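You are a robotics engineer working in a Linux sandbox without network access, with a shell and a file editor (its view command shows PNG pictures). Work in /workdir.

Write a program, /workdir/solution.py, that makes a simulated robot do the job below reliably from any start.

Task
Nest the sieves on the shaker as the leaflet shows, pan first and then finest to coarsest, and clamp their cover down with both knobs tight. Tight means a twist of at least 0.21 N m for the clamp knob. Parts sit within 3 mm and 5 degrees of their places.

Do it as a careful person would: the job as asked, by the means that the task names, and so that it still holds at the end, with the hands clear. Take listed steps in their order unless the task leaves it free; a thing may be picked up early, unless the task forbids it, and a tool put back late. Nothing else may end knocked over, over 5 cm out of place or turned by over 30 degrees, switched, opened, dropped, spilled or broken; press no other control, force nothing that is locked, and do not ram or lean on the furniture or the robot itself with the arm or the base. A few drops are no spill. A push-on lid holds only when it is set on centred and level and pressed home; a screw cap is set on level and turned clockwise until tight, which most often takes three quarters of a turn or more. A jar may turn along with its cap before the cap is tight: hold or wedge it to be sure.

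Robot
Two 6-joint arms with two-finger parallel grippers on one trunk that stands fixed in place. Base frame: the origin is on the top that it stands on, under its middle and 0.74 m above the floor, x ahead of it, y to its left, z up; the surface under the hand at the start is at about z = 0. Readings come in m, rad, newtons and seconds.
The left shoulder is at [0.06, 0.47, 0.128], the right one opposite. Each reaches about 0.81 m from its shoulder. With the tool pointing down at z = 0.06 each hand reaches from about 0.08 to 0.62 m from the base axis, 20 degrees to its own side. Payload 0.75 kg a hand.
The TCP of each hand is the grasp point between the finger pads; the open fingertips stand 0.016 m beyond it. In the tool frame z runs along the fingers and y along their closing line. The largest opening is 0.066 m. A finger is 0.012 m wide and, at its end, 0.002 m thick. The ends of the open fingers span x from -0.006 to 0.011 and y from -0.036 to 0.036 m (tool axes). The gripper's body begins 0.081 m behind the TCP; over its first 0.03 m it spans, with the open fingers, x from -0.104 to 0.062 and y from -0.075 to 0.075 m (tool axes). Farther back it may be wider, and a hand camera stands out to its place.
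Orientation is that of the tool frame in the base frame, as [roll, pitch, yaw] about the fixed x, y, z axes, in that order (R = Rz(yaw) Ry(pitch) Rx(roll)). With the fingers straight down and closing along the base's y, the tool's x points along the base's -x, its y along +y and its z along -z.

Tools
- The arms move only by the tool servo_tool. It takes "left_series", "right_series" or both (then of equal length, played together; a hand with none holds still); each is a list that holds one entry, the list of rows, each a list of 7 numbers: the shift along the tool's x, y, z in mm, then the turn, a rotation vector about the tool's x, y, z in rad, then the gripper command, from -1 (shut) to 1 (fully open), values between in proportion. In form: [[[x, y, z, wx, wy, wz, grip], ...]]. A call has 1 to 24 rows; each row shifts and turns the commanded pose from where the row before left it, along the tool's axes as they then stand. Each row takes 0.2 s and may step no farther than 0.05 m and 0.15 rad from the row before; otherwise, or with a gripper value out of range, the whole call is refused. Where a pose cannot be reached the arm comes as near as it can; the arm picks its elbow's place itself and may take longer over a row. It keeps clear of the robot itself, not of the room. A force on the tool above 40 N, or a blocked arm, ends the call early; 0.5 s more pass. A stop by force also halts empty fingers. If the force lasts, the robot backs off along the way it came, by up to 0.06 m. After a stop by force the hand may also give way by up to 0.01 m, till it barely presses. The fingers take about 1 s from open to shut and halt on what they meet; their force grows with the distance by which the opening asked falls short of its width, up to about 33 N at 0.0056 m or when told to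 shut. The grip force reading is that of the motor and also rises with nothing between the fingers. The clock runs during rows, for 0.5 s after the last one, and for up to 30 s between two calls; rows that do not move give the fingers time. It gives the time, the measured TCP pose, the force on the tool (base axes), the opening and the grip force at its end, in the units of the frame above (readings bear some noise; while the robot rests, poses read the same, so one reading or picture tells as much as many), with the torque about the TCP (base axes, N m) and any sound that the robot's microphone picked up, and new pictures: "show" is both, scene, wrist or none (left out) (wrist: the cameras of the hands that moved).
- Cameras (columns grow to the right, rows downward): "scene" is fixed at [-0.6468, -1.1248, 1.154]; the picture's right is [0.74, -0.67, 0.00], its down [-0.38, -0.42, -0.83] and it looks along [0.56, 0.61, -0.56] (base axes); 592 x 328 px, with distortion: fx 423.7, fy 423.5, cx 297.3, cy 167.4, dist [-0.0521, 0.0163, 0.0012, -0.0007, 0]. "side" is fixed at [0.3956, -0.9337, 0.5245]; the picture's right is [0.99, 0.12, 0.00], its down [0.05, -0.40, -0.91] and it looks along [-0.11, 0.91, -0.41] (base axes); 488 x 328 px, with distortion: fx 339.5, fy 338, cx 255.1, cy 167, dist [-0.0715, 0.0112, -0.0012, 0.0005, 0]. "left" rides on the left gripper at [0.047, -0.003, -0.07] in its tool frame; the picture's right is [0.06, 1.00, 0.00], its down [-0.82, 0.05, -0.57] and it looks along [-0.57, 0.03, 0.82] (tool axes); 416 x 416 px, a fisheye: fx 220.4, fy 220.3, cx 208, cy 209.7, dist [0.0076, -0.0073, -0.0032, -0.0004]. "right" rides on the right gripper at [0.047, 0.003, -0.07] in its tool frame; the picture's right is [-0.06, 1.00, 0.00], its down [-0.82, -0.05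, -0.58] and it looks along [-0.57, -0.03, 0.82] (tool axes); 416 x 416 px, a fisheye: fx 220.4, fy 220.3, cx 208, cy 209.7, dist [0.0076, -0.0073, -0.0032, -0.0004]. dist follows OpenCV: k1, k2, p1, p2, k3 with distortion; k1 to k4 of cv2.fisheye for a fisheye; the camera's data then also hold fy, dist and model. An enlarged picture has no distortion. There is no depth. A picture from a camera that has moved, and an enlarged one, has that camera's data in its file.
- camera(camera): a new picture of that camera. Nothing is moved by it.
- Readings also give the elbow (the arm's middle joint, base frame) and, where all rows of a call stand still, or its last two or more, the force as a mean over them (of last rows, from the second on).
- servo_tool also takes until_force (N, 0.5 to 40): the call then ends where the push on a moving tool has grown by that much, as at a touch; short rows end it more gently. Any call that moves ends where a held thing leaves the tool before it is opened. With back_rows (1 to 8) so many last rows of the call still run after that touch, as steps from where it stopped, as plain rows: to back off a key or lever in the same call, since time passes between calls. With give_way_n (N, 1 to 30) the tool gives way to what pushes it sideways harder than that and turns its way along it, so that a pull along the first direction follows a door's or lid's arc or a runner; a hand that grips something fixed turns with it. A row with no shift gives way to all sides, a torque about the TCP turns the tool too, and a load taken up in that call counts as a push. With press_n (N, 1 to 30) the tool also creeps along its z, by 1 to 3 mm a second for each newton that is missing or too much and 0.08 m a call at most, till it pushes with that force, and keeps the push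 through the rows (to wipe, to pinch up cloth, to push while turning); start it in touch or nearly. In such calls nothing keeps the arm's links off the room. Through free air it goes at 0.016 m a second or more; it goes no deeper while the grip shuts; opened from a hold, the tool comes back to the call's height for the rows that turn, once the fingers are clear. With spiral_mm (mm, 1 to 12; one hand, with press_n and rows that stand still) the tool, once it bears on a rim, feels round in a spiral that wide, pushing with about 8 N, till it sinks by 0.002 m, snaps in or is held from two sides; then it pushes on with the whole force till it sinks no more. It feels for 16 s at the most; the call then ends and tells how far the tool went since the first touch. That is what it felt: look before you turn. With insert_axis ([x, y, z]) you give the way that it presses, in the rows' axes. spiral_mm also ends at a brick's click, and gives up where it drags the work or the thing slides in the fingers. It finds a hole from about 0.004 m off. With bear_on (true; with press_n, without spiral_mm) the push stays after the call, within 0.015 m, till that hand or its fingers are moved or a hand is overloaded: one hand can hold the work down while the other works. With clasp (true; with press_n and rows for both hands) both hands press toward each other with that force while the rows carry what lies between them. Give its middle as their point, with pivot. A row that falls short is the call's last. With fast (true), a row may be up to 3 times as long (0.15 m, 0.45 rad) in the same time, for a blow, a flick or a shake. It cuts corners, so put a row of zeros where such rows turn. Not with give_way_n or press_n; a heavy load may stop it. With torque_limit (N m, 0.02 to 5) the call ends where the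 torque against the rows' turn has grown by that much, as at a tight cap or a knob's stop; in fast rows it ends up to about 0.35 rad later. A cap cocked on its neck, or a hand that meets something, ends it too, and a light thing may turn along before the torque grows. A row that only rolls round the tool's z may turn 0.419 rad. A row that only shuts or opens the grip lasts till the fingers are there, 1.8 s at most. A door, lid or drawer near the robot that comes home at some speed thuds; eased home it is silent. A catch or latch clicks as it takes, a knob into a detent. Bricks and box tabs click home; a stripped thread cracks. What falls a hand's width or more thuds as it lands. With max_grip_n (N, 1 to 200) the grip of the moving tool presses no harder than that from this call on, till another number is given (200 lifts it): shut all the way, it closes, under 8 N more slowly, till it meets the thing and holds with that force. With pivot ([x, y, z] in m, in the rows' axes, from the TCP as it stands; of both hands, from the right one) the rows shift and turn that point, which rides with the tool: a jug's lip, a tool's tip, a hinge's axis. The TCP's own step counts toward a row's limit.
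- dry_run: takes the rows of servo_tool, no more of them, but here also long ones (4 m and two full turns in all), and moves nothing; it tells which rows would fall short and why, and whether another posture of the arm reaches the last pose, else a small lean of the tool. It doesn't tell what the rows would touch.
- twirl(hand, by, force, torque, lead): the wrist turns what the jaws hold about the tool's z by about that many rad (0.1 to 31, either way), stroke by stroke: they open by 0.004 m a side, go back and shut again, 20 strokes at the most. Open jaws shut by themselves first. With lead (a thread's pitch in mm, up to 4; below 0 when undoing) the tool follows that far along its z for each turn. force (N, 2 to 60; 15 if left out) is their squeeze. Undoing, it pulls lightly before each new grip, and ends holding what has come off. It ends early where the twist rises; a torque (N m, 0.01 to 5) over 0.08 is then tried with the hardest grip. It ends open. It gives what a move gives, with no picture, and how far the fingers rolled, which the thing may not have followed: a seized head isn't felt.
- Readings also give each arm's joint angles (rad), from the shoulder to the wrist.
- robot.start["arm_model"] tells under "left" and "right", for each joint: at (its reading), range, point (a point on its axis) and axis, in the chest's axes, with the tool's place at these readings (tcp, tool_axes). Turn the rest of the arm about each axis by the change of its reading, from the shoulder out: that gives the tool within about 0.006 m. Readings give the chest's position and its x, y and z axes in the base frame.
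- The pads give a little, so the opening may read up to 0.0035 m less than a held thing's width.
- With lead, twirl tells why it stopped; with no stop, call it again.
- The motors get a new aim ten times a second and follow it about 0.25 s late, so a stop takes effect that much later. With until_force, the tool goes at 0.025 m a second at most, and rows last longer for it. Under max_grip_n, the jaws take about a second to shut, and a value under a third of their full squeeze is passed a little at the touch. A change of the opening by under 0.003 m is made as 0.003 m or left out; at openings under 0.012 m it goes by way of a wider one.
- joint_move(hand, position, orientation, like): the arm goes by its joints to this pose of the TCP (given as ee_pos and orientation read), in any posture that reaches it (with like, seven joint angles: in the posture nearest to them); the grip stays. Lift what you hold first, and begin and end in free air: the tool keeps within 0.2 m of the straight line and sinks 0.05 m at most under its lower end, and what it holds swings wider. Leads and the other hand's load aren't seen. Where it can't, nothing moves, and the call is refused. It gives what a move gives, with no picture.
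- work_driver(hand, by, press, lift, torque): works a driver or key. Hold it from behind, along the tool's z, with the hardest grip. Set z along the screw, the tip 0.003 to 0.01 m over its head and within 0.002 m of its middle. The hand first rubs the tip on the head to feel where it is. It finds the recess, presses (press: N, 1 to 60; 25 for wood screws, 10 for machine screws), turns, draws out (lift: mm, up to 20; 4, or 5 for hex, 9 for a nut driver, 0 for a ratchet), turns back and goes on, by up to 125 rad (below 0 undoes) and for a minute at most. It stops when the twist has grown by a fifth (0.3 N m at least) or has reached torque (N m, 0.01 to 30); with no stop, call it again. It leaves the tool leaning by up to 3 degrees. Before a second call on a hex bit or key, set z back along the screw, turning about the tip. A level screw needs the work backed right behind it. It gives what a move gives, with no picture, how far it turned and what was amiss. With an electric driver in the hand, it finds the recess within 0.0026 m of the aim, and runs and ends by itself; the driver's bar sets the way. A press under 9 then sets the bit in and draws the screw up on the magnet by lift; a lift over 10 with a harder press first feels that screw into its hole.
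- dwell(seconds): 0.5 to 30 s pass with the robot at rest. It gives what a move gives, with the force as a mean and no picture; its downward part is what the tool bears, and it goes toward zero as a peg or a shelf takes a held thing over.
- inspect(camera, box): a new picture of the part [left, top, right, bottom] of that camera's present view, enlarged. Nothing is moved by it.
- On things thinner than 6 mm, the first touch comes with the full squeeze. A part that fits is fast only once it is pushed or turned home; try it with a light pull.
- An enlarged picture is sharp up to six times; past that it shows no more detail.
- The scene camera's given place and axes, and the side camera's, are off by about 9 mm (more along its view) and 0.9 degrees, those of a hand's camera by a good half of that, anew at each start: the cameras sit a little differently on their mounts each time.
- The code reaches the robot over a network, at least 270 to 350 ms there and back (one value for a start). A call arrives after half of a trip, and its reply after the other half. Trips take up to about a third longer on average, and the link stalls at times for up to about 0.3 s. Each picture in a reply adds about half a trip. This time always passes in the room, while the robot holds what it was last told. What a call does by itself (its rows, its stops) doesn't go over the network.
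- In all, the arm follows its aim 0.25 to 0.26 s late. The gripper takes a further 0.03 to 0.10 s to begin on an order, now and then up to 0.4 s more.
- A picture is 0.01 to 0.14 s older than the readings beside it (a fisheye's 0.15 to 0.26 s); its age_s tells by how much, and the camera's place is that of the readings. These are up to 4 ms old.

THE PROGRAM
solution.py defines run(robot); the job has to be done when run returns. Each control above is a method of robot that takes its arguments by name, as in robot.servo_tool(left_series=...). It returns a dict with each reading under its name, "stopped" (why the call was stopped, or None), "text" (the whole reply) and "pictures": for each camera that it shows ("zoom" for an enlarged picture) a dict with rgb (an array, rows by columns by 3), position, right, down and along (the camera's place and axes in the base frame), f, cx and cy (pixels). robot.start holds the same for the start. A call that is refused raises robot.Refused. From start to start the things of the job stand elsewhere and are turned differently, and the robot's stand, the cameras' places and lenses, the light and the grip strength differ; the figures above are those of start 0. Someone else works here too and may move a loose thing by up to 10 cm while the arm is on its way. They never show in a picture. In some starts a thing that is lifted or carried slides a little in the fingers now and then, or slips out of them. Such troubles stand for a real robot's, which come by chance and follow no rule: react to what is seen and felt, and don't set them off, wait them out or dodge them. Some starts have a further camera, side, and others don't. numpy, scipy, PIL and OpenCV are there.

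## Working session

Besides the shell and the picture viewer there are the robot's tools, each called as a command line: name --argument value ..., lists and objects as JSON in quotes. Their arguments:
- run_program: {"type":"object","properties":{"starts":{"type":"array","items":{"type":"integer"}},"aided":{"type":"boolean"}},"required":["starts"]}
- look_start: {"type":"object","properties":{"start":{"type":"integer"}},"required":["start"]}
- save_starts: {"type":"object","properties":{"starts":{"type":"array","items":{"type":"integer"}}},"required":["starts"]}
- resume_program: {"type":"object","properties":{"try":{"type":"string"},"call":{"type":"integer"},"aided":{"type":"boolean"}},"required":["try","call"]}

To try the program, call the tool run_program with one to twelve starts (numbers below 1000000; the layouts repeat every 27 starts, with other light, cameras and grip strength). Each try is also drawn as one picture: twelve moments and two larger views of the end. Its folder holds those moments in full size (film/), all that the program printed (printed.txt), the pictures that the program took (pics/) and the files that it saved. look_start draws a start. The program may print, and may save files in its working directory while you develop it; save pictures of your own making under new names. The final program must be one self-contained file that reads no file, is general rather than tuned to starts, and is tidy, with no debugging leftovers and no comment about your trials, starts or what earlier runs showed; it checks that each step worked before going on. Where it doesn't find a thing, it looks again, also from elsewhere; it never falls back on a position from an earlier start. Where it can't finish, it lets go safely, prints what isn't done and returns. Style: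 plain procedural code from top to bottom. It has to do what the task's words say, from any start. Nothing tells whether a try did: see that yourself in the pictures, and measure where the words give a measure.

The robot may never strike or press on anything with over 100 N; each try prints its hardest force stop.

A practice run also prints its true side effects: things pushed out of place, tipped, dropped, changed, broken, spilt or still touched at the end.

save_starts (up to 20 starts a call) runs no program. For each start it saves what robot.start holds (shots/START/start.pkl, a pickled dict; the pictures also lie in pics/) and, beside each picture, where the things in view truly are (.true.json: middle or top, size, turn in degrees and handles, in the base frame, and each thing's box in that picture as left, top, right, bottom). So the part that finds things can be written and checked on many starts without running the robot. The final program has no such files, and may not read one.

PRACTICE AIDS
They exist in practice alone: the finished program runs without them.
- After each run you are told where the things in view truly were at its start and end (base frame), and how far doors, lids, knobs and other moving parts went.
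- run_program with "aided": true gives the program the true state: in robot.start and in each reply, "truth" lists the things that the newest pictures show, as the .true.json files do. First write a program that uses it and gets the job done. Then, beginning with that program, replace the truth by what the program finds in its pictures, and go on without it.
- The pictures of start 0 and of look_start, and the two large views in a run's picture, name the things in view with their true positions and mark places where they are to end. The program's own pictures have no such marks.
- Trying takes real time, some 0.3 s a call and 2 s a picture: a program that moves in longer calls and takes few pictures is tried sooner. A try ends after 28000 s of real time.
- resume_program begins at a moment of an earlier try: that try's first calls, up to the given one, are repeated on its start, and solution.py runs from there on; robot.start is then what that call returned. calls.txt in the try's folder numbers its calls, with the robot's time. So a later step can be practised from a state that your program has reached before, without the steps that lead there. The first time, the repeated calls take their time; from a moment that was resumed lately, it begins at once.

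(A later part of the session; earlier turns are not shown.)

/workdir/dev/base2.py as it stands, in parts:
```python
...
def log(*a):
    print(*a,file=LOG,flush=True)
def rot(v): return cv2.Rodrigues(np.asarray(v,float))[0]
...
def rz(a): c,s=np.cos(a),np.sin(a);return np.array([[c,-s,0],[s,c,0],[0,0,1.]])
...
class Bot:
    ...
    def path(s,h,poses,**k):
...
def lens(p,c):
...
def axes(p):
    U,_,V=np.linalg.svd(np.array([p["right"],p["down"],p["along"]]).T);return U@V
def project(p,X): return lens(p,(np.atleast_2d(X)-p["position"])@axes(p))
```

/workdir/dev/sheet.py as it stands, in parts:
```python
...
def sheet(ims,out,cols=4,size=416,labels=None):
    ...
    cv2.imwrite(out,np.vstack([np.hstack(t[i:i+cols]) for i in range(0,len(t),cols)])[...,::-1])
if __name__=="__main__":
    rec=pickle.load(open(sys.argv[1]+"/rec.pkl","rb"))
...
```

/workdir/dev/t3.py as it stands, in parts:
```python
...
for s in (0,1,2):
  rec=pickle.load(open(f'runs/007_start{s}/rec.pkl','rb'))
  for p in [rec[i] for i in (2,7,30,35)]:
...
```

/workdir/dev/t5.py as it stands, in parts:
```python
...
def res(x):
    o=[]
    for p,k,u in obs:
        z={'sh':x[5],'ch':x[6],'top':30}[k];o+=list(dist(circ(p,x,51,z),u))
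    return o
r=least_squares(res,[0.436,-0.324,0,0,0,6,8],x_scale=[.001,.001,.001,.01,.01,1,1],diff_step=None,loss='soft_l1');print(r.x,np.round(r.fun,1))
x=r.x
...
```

View /workdir/v/a.png

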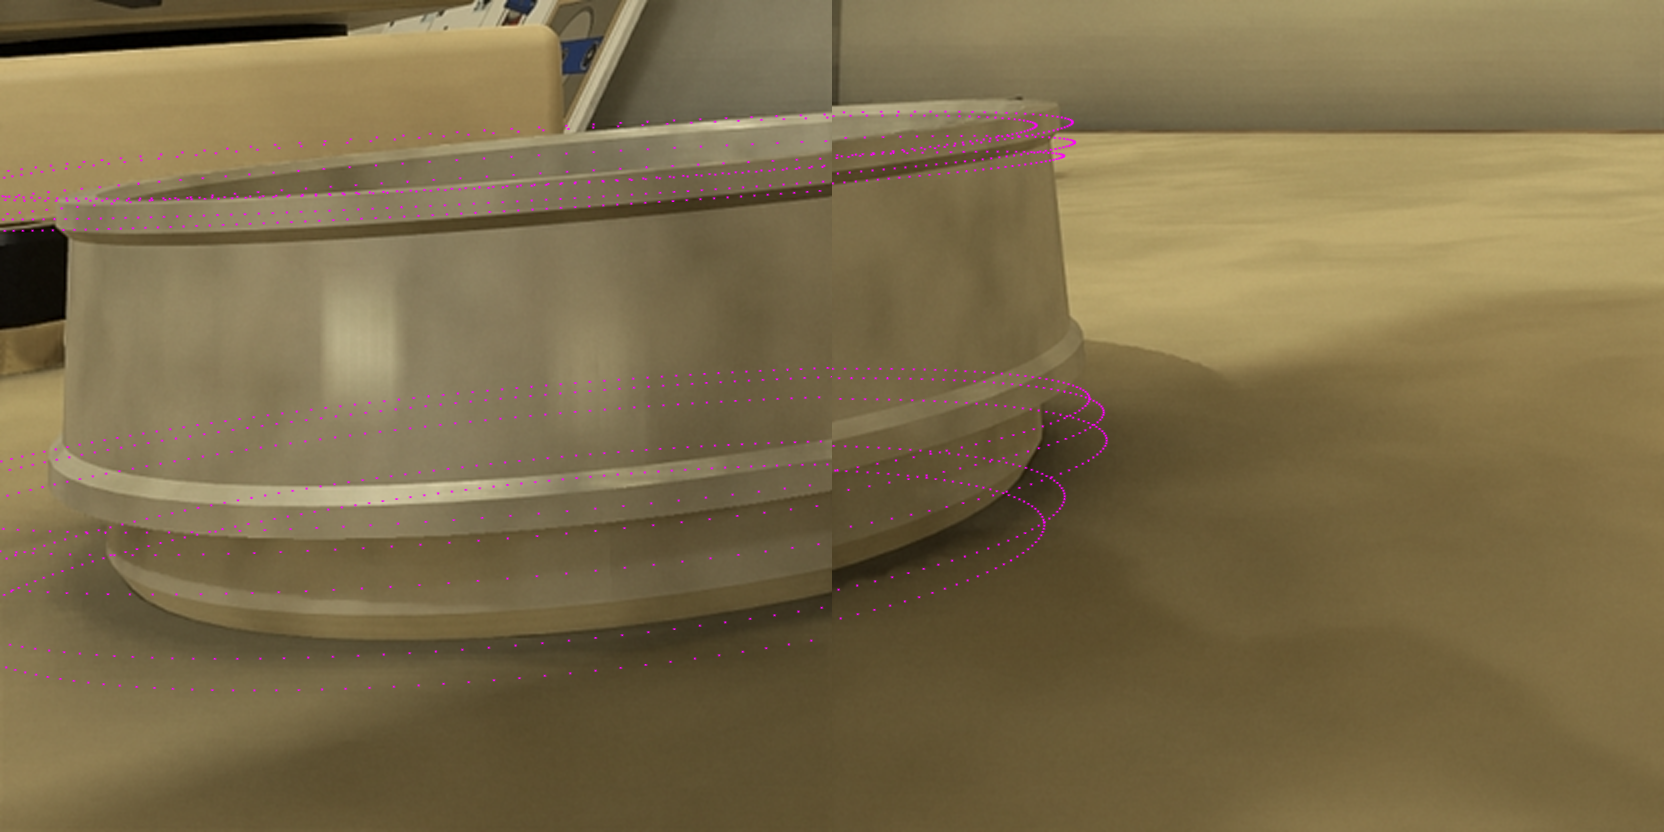

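```bash
cd /workdir; python3 - <<'EOF'
s=open('dev/t5.py').read()
s=s.replace("r=least_squares(res,[0.436,-0.324,0,0,0,6,8],x_scale=[.001,.001,.001,.01,.01,1,1],diff_step=None,loss='soft_l1');print(r.x,np.round(r.fun,1))",
"""rng=np.random.default_rng(0);best=None
for i in range(25):
    r=least_squares(lambda x:res(np.r_[x,6,8]),np.array([0.42,-0.315,0,0,0])+rng.normal(size=5)*[.01,.01,.01,.06,.06],x_scale=[.001,.001,.001,.01,.01],loss='soft_l1',max_nfev=40)
    if best is None or r.cost<best.cost: best=r
r=least_squares(res,np.r_[best.x,6,8],x_scale=[.001,.001,.001,.01,.01,1,1],loss='soft_l1');print(r.x,np.round(r.fun,1))""")
open('dev/t5.py','w').write(s)
EOF
python3 dev/t5.py
```

```text
[ 0.4197 -0.3119  0.0076 -0.0688 -0.0057  5.8787  7.7108] [6.  6.1 1.4 0.7 1.2 0.4 2.7 7.2 1.8 0.7 1.  0.3 4.6 3.6 3.  0.2 3.2 1.4 0.2 0.6 1.7 0.7 0.8 1.4 4.4 0.7 0.2 5.6 0.5]
```

View /workdir/v/a.png

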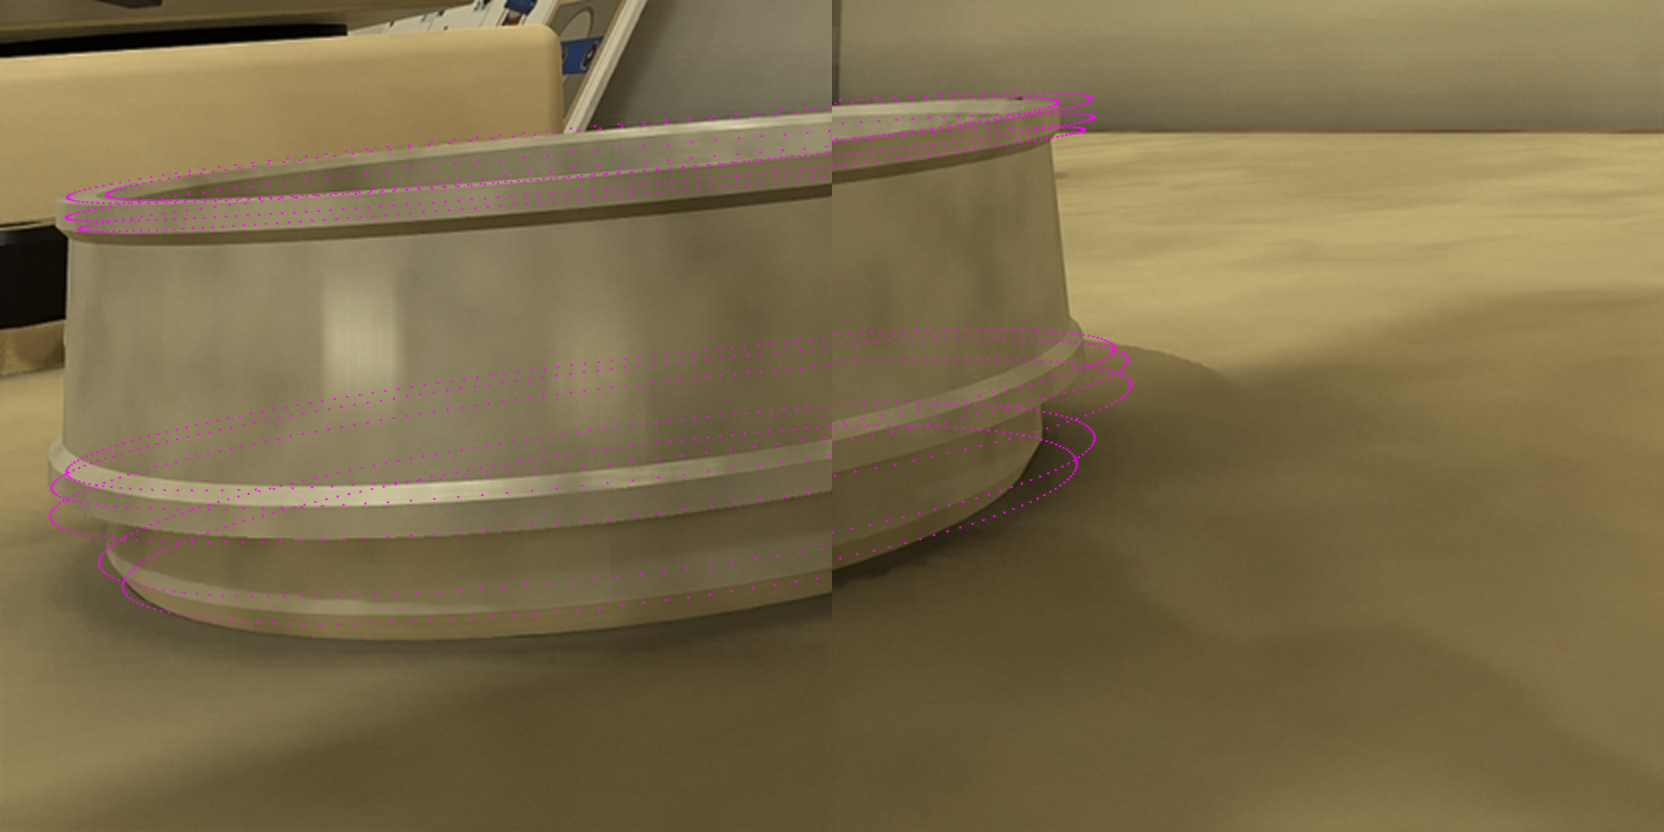

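```bash
cd /workdir; cat > dev/t5.py <<'EOF'
exec(open('dev/base2.py').read())
sys.path.insert(0,'dev');from sheet import sheet
from scipy.optimize import least_squares
rec=pickle.load(open('runs/008_start0/rec.pkl','rb'))
def un(pts,ox,oy): return 415-((np.array(pts,float)-[ox,oy]+0.5)/2-0.5)
def circ(p,x,r,z):
    a=np.linspace(0,2*np.pi,3000);X=np.c_[r*np.cos(a),r*np.sin(a),a*0+z]/1000
    return project(p,X@rot([x[3],x[4],0]).T+x[:3])
def half(C,u,near):
    i,j=C[:,0].argmin(),C[:,0].argmax();C=np.roll(C,-i,0);j=(j-i)%len(C)
    a,b=C[:j],C[j:][::-1]
    if (a[:,1].mean()<b[:,1].mean())!=near: a=b
    return list(np.interp(u[:,0],a[:,0],a[:,1])-u[:,1])
B,Cc=rec[3],rec[2]
def res(x):
    zs,zc,zk,rs,zb,rb=x[5:11]
    o=half(circ(B,x,51,zs),un([(1000,531),(1150,539),(1300,534),(1500,515),(1660,492)],832,0),True)
    o+=half(circ(B,x,51,zc),un([(1000,499),(1150,507),(1300,502),(1500,483),(1660,460)],832,0),True)
    o+=half(circ(B,x,51,30),un([(1100,153),(1300,132),(1500,119),(1660,113)],832,0),False)
    o+=half(circ(B,x,51,zb),un([(100,231),(400,223),(800,186)],0,0),True)
    o+=half(circ(B,x,rs,zk),un([(200,602),(400,615),(600,603)],0,0),True)
    o+=half(circ(B,x,rb,0),un([(250,630),(430,639),(800,598)],0,0),True)
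    for p,r,z,u,f in [(B,51,30,un((56,201),0,0),np.argmax),(Cc,51,30,un((1058,103),832,0),np.argmin),(B,51,zc,un((49,458),0,0),np.argmax),(Cc,51,zc,un((1083,335),832,0),np.argmin),(B,rs,zk,un((106,552),0,0),np.argmax),(Cc,rs,zk,un((1043,433),832,0),np.argmin)]:
        C=circ(p,x,r,z);d=C[f(C[:,0])]-u;o+=[d[0]*2,d[1]*0.3]
    o+=[(rb-(rs-zk))*1]
    return o
r=least_squares(res,[0.42,-0.312,0.007,-0.06,0,6,8,2,47,28,45],x_scale=[.001,.001,.001,.01,.01,1,1,1,1,1,1],diff_step=1e-4,loss='soft_l1');print(r.x,np.round(r.fun,1))
x=r.x;zs,zc,zk,rs,zb,rb=x[5:11]
ims=[]
for p in (rec[3],rec[2]):
    im=cv2.resize(p['rgb'],None,fx=2,fy=2,interpolation=cv2.INTER_CUBIC)
    for rr,z in [(rb,0),(rs,zk),(51,zs),(51,zc),(50,zc+1),(50,zb-1),(51,zb),(51,30),(48,30)]:
        for u in circ(p,x,rr,z)[::15]: cv2.circle(im,tuple(np.int32((u*2+0.5)*16)),8,(255,0,255),-1,cv2.LINE_AA,4)
    ims.append(im[::-1,::-1])
sheet(ims,'v/a.png',2,832)
EOF
python3 dev/t5.py
```

```text
[ 0.4193 -0.3051  0.0088  0.0184 -0.0268  7.7599  9.7513  1.7054 46.5353 27.8057 45.6878] [ 0.3  0.1 -0.2 -0.4  0.2 -0.4  0.1  0.1 -0.2  0.1 -2.6 -2.2  0.3  3.3 -0.2  0.6 -0.4  0.5 -0.4 -0.5  0.   0.2  0.  -0.3  0.8 -0.2  0.3  0.3  0.8  0.   0.2  0.2  1.   0.2  0.5  0.9]
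```

View /workdir/v/a.png

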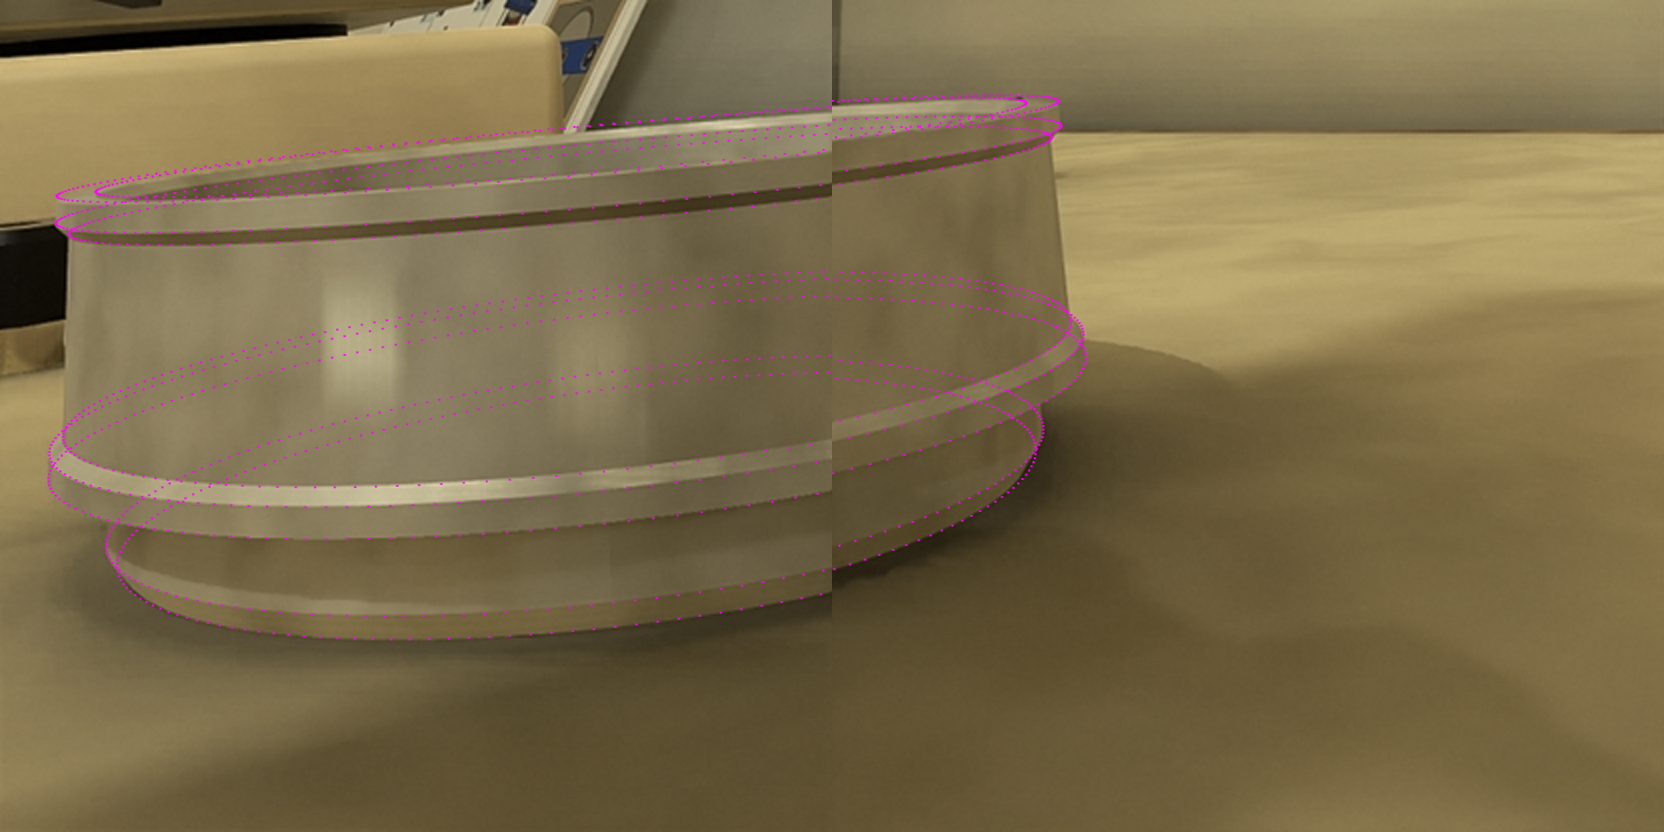

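```bash
cd /workdir; cat > dev/t6.py <<'EOF'
exec(open('dev/base2.py').read())
import json
names=['pan','blue','green','yellow','orange','red','cover','bar']
out={n:[] for n in names};tabs=[]
for s in range(27):
    st=pickle.load(open(f'shots/{s}/start.pkl','rb'))
    for c in('left','right'):
        im=st['pictures'][c]['rgb'];T=json.load(open(f'shots/{s}/pics/000_{c}.true.json'))['things']
        f=np.log(cv2.GaussianBlur(im.astype(np.float32),(0,0),0.7)+10);F=np.dstack([f.mean(2),f[...,0]-f[...,1],f[...,2]-f[...,1]])
        tab=np.median(F[30:150,90:330].reshape(-1,3),0);tabs.append(tab)
        for n,t in zip(names,T):
            b=t.get('box')
            if b and b[0]>30 and b[2]<386 and b[1]>20 and b[3]<200:
                P=F[b[1]:b[3],b[0]:b[2]].reshape(-1,3)-tab;P=P[P[:,0]>-1.0]
                d=np.hypot(P[:,1],P[:,2]);out[n].append(np.median(P[d>np.percentile(d,94)],0))
print('table',np.percentile(tabs,[0,50,100],axis=0))
for n,v in out.items(): print(n,len(v),np.percentile(v,[5,50,95],axis=0).T.round(2).tolist())
EOF
python3 dev/t6.py
```

```text
table [[ 4.684   0.0297 -0.4288]
 [ 4.9211  0.1457 -0.3774]
 [ 5.1567  0.2437 -0.2968]]
pan 5 [[-0.11, -0.01, 0.04], [-0.05, -0.05, -0.05], [0.13, 0.15, 0.15]]
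blue 17 [[-0.82, -0.52, -0.29], [-0.34, -0.09, -0.08], [0.27, 0.3, 0.67]]
green 25 [[-0.8, -0.53, -0.25], [-0.47, -0.24, -0.11], [-0.31, -0.06, 0.16]]
yellow 14 [[-0.78, -0.69, -0.23], [0.07, 0.11, 0.12], [-0.79, -0.69, -0.48]]
orange 17 [[-0.83, -0.7, -0.46], [-0.04, 0.2, 0.31], [-0.23, -0.08, 0.19]]
red 12 [[-0.78, -0.68, -0.48], [0.29, 0.37, 0.52], [0.0, 0.06, 0.11]]
cover 10 [[-0.9, 0.18, 0.25], [-0.06, -0.06, -0.03], [0.14, 0.15, 0.17]]
bar 14 [[-0.83, -0.77, -0.72], [-0.87, -0.78, -0.66], [0.88, 0.91, 0.93]]
```

```bash
cd /workdir; cat > dev/vis1.py <<'EOF'
HUES={"blue":(-0.6,0.8),"green":(-0.97,-0.25),"yellow":(0.15,-0.99),"orange":(0.65,-0.76),"red":(1.0,0.0),"bar":(-0.65,0.76)}
def feats(rgb,blur=0.6):
    f=np.log(cv2.GaussianBlur(rgb.astype(np.float32),(0,0),blur)+10)
    return np.dstack([f.mean(2),f[...,0]-f[...,1],f[...,2]-f[...,1]])
def sample(img,u):
    sh=u.shape[:-1];u=u.reshape(-1,2).astype(np.float32);n=len(u);m=-n%1000
    u=np.vstack([u,np.zeros((m,2),np.float32)]).reshape(-1,1000,2)
    v=cv2.remap(img,u,None,cv2.INTER_LINEAR,borderMode=cv2.BORDER_REPLICATE)
    return v.reshape(n+m,-1)[:n].reshape(sh+img.shape[2:])
def raster(outline):
    g=np.zeros((160,240),np.uint8);cv2.fillPoly(g,[np.int32(np.round(np.array(outline)*4*16))],1,shift=4)
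    return cv2.erode(g,np.ones((3,3),np.uint8),borderType=cv2.BORDER_REPLICATE)>0
def hidden(solid,P,eye):
    d=eye-P;d/=np.linalg.norm(d,axis=1)[:,None]
    Q=(P[:,None]+d[:,None]*np.r_[np.arange(0.6,8,0.4),np.arange(8,110,1.2)][:,None]*1e-3)*4000
    r=np.hypot(Q[...,0],Q[...,1]).round().astype(int);z=Q[...,2].round().astype(int)
    ok=(r<240)&(z>=0)&(z<160)
    return (solid[np.clip(z,0,159),np.minimum(r,239)]&ok).any(1)
RI=47.6
CUP=raster([(0,0),(45.3,0),(46.5,2),(46.5,8),(51,8),(51,10),(50,11),(50,27),(51,28),(51,30),(RI,30),(RI,9),(0,9)])
LID=raster([(0,0),(45.3,0),(46.5,2),(46.5,5),(51,5),(51,9),(8,9),(8,27),(6,29),(0,29)])
KNOB=raster([(0,0),(8,0),(8,9),(14.5,9),(14.5,20),(13.5,21),(0,21)])
# r, z, kind(0 any, 1 colour, 2 dark), toward(dr,dz), rule
def ring(r,z,n):
    a=(np.arange(n)+0.5)*2*np.pi/n;e=np.c_[np.cos(a),np.sin(a),a*0]
    return e*r*1e-3+[0,0,z*1e-3],e,np.c_[-e[:,1],e[:,0],a*0]
def edges(name,eye,n=60):
    """points, tangents, vectors toward the marked side, kinds"""
    out=[]
    def add(solid,r,z,kind,tw,rule=None,m=n):
        P,e,T=ring(r,z,m);v=eye-P;v/=np.linalg.norm(v,axis=1)[:,None];fac=(v*e).sum(1)
        keep=~hidden(solid,P,eye)
        if rule: keep&=rule(fac,v[:,2])
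        S=e*tw[0]+[0,0,tw[1]]
        out.append((P[keep],T[keep],S[keep],np.full(keep.sum(),kind),np.tile([r,z],(keep.sum(),1))))
    if name in HUES and name!="bar":
        add(CUP,51,30,0,(1,0),lambda f,u:f<0.03)
        add(CUP,RI,29.6,1,(0,-1),lambda f,u:f<-0.1)
        add(CUP,RI,30,0,(1,0),lambda f,u:f>0.03)
        add(CUP,51,28,1,(0,-1),lambda f,u:(f>0.2)&(u>f))
        add(CUP,50,27,1,(0,-1),lambda f,u:(f>0.2)&(u<=f))
        add(CUP,50,11,1,(0,1),lambda f,u:f>0.2)
    elif name=="pan":
        add(CUP,51,30,0,(1,0),lambda f,u:f<0.03)
        add(CUP,RI,30,0,(1,0))
        add(CUP,51,8,0,(1,0),lambda f,u:f>0.1)
    elif name=="cover":
        add(LID,51,9,0,(1,0),lambda f,u:f<0.03)
        add(LID,51,5,0,(1,0),lambda f,u:f>0.03)
        add(LID,8,9,2,(-1,0),lambda f,u:f>0.1,n//4)
        add(LID,8,27,2,(-1,0),lambda f,u:f<-0.05,n//4)
    elif name=="knob":
        add(KNOB,14.5,9,2,(-1,0),lambda f,u:f>0.05,n//2)
        add(KNOB,14.5,20,2,(-1,0),lambda f,u:f<-0.05,n//2)
    elif name=="bar":
        for z in (0,0.012):
            for nx,ny,L,W in ((1,0,0.018,0.096),(-1,0,0.018,0.096),(0,1,0.096,0.018),(0,-1,0.096,0.018)):
                N=np.array([nx,ny,0.]);T=np.array([-ny,nx,0.]);m=n//3 if L>0.05 else n//8
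                P=N*W+np.outer((np.arange(m)+0.5)/m*2-1,T)*L*0.95+[0,0,z]
                if ((eye-P[0])@N>0)==(z==0): out.append((P,np.tile(T,(m,1)),np.tile(-N,(m,1)),np.full(m,1),np.tile([0,z],(m,1))))
    return [np.concatenate(a) for a in zip(*out)]
def prep(p):
    if "F" in p: return p
    p["F"]=feats(p["rgb"]);rgb=p["rgb"];H,W=rgb.shape[:2]
    bad=np.zeros((H,W),np.uint8)
    if p.get("model")=="fisheye":
        F=p["F"];tab=np.median(F[30:150,90:330].reshape(-1,3),0)
        dark=cv2.morphologyEx(((F[...,0]<tab[0]-0.6)&(np.hypot(F[...,1],F[...,2]+0.12)<0.25)).astype(np.uint8),cv2.MORPH_OPEN,np.ones((5,5),np.uint8))
        dark[:140,60:356]=0
        n,lab=cv2.connectedComponents(dark)
        bad=np.isin(lab,[l for l in np.unique(np.r_[lab[-1],lab[0,:5],lab[0,-5:]]) if l]).astype(np.uint8)
        bad=cv2.dilate(bad,np.ones((9,9),np.uint8))
    bad[:3]=bad[-3:]=1;bad[:,:3]=bad[:,-3:]=1
    p["bad"]=bad.astype(np.float32);return p
def chan(name,kind):
    C=np.zeros((len(kind),3));C[kind==2,0]=-1
    if name in HUES: C[kind==1,1:]=np.array(HUES[name])*1.5
    return C
def respond(G,C):
    """G[...,3] gradient along the normal"""
    un=np.sqrt((G*G).sum(-1));sg=np.maximum((G*C).sum(-1),0)
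    return np.where(np.abs(C).sum(-1)>0,sg,un)
def image_edges(p,P,T,S):
    u=lens(p,P);t=lens(p,P+T*1e-4)-u;t/=np.linalg.norm(t,axis=1)[:,None]+1e-12
    n=np.c_[-t[:,1],t[:,0]];n*=np.where(((lens(p,P+S*1e-4)-u)*n).sum(1)<0,-1,1)[:,None]
    return u,n
def snap(p,u,n,C,w):
    s=np.arange(-np.ceil(2*w)-1,np.ceil(2*w)+1.1,0.5);t=np.c_[-n[:,1],n[:,0]]
    U=u[:,None]+n[:,None]*s[:,None];F=sum(sample(p["F"],U+t[:,None]*k) for k in(-1.2,0,1.2))/3
    R=respond(F[:,2:]-F[:,:-2],C[:,None]);s=s[1:-1]
    pk=(R[:,1:-1]>=R[:,:-2])&(R[:,1:-1]>R[:,2:])
    sc=pk*np.sqrt(R[:,1:-1])*np.exp(-0.5*(s[1:-1]/w)**2);j=sc.argmax(1)+1;i=np.arange(len(u))
    a,b,c=R[i,j-1],R[i,j],R[i,j+1];d=s[j]+0.5*np.clip(0.5*(a-c)/np.minimum(a-2*b+c,-1e-9),-0.5,0.5)
    wt=b**2/(b**2+0.03**2)*(sc.max(1)>0)*(sample(p["bad"],u)<0.01)
    return d,wt
def gradmaps(p,sig):
    k=("G",sig)
    if k not in p:
        F=cv2.GaussianBlur(p["F"],(0,0),sig)*(1+sig)
        p[k]=np.dstack([cv2.Sobel(F,-1,1,0)/8,cv2.Sobel(F,-1,0,1)/8])*(1-p["bad"])[...,None]
    return p[k]
def score(p,U,n,C,sig):
    G=gradmaps(p,sig);H,W=G.shape[:2]
    g=G[np.clip(U[...,1]+0.5,0,H-1).astype(int),np.clip(U[...,0]+0.5,0,W-1).astype(int)]
    gn=g[...,:3]*n[...,:1]+g[...,3:]*n[...,1:];gt=g[...,3:]*n[...,:1]-g[...,:3]*n[...,1:]
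    r=np.maximum(respond(gn,C)-np.sqrt((gt*gt).sum(-1)),0)
    return (r/(r+0.06)*np.where(np.abs(C).sum(-1)>0,1.5,0.7)).mean(-1)
EOF
cat > dev/t7.py <<'EOF'
exec(open('dev/base2.py').read());exec(open('dev/vis1.py').read())
sys.path.insert(0,'dev');from sheet import sheet
names=['pan','blue','green','yellow','orange','red','cover','bar','knob','knob']
rng=np.random.default_rng(0)
def gather(p,R,t,objs,n):
    o=[]
    for k,(nm,c,yaw) in enumerate(objs):
        Q=rz(yaw);cc=R.T@(c-t);u=lens(p,cc)
        if np.linalg.norm(cc)>0.62 or (u<-30).any() or (u>446).any(): continue
        P,T,S,kind,rz_=edges(nm,Q.T@(t-c),n)
        o.append((P@Q.T+c,T@Q.T,S@Q.T,chan(nm,kind),np.full(len(P),k),rz_))
    return [np.concatenate(a) for a in zip(*o)]
def apply(R,t,x,piv): Q=rot(x[3:]);return Q@R,piv+Q@(t-piv)+x[:3]
def jac(p,R,t,P,piv):
    u=lens(p,(P-t)@R);J=[]
    for k in range(6):
        R1,t1=apply(R,t,np.eye(6)[k]*1e-5,piv);J.append((lens(p,(P-t1)@R1)-u)/1e-5)
    return np.stack(J,-1)
def fitcam(p,objs,R=None,t=None):
    piv=np.array(p['read'][p['hand']+'_ee_pos']);sig0=np.array([.008]*3+[.055]*3)
    if R is None:
        R,t=axes(p),p['position'].copy()
        P,T,S,C,K,_=gather(p,R,t,objs,28);u,n=image_edges(p,(P-t)@R,T@R,S@R);J=jac(p,R,t,P,piv)
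        X=rng.normal(size=(6000,6))*sig0
        for sg,sp in((5,0.25),(4,0.15),(3,0.1),(2,0.06),(1.2,0.04),(1,0.02),(1,0.01)):
            sc=score(p,u+np.einsum('nij,mj->mni',J,X),n,C,sg);top=X[np.argsort(-sc)[:60]]
            X=np.vstack([top,top[rng.integers(0,60,1500)]+rng.normal(size=(1500,6))*sig0*sp*[2,2,2,1,1,1]])
        R,t=apply(R,t,top[0],piv)
    for w in(4,3,2,1.5,1,1,1):
        P,T,S,C,K,rr=gather(p,R,t,objs,72);u,n=image_edges(p,(P-t)@R,T@R,S@R);J=np.einsum('ni,nij->nj',n,jac(p,R,t,P,piv))
        d,wt=snap(p,u,n,C,w);x=np.zeros(6)
        for it in range(4):
            W=wt/(1+((d-J@x)/(0.5*w))**2)**2;H=J.T@(J*W[:,None]);x=np.linalg.solve(H+np.diag(1/sig0**2),J.T@(W*d))
        R,t=apply(R,t,x,piv)
    return dict(R=R,t=t,H=H,u=u,d=d-J@x,wt=wt,W=W,K=K,n=n,P=P,rr=rr,piv=piv)
if __name__=="__main__":
  for s in (0,1,2):
    rec=pickle.load(open(f'runs/007_start{s}/rec.pkl','rb'))[:46];ims=[];out=[]
    objs=[(n,np.array([*t['centre'][:2],0.]),np.radians(t['yaw'])) for n,t in zip(names,rec[0]['truth'])]
    for i,p in enumerate(rec):
        prep(p);f=fitcam(p,objs);im=p['rgb'].copy();out.append(f)
        for u,w in zip(f['u'],f['W']): cv2.circle(im,tuple(np.int32(u*16)),10,(0,255,255) if w>0.3 else (255,0,255),-1,cv2.LINE_AA,4)
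        ims.append(im)
        f['q']=f['W'].sum()/max(1,(f['wt']>0).sum())
        for k in [k for k in p if k[0]=='G']: del p[k]
    pickle.dump(out,open(f'v/cam{s}.pkl','wb'))
    print(np.round([f['q'] for f in out],2))
    if s==1: sheet(ims[2:46:4],'v/a.png',4)
EOF
time python3 dev/t7.py
```

```text
[0.37 0.36 0.35 0.32 0.44 0.45 0.52 0.36 0.46 0.37 0.54 0.52 0.35 0.52 0.35 0.33 0.45 0.36 0.32 0.42 0.43 0.39 0.37 0.33 0.39 0.31 0.39 0.38 0.38 0.51 0.44 0.36 0.31 0.45 0.35 0.33 0.42 0.34 0.39
 0.31 0.39 0.4  0.37 0.38 0.45 0.38]
[0.3  0.33 0.35 0.36 0.31 0.5  0.24 0.27 0.3  0.31 0.31 0.37 0.3  0.29 0.24 0.31 0.29 0.4  0.34 0.33 0.37 0.27 0.34 0.35 0.33 0.31 0.3  0.33 0.35 0.36 0.37 0.36 0.37 0.42 0.31 0.3  0.35 0.39 0.29
 0.36 0.34 0.36 0.34 0.34 0.35 0.37]
[0.35 0.42 0.42 0.36 0.35 0.34 0.48 0.49 0.38 0.37 0.55 0.49 0.33 0.48 0.31 0.32 0.35 0.34 0.42 0.44 0.43 0.34 0.37 0.32 0.31 0.37 0.51 0.32 0.33 0.42 0.36 0.33 0.37 0.4  0.32 0.32 0.3  0.33 0.44
 0.31 0.3  0.32 0.42 0.39 0.38 0.3 ]
real	2m19.405s
user	1m57.884s
sys	0m11.686s
```

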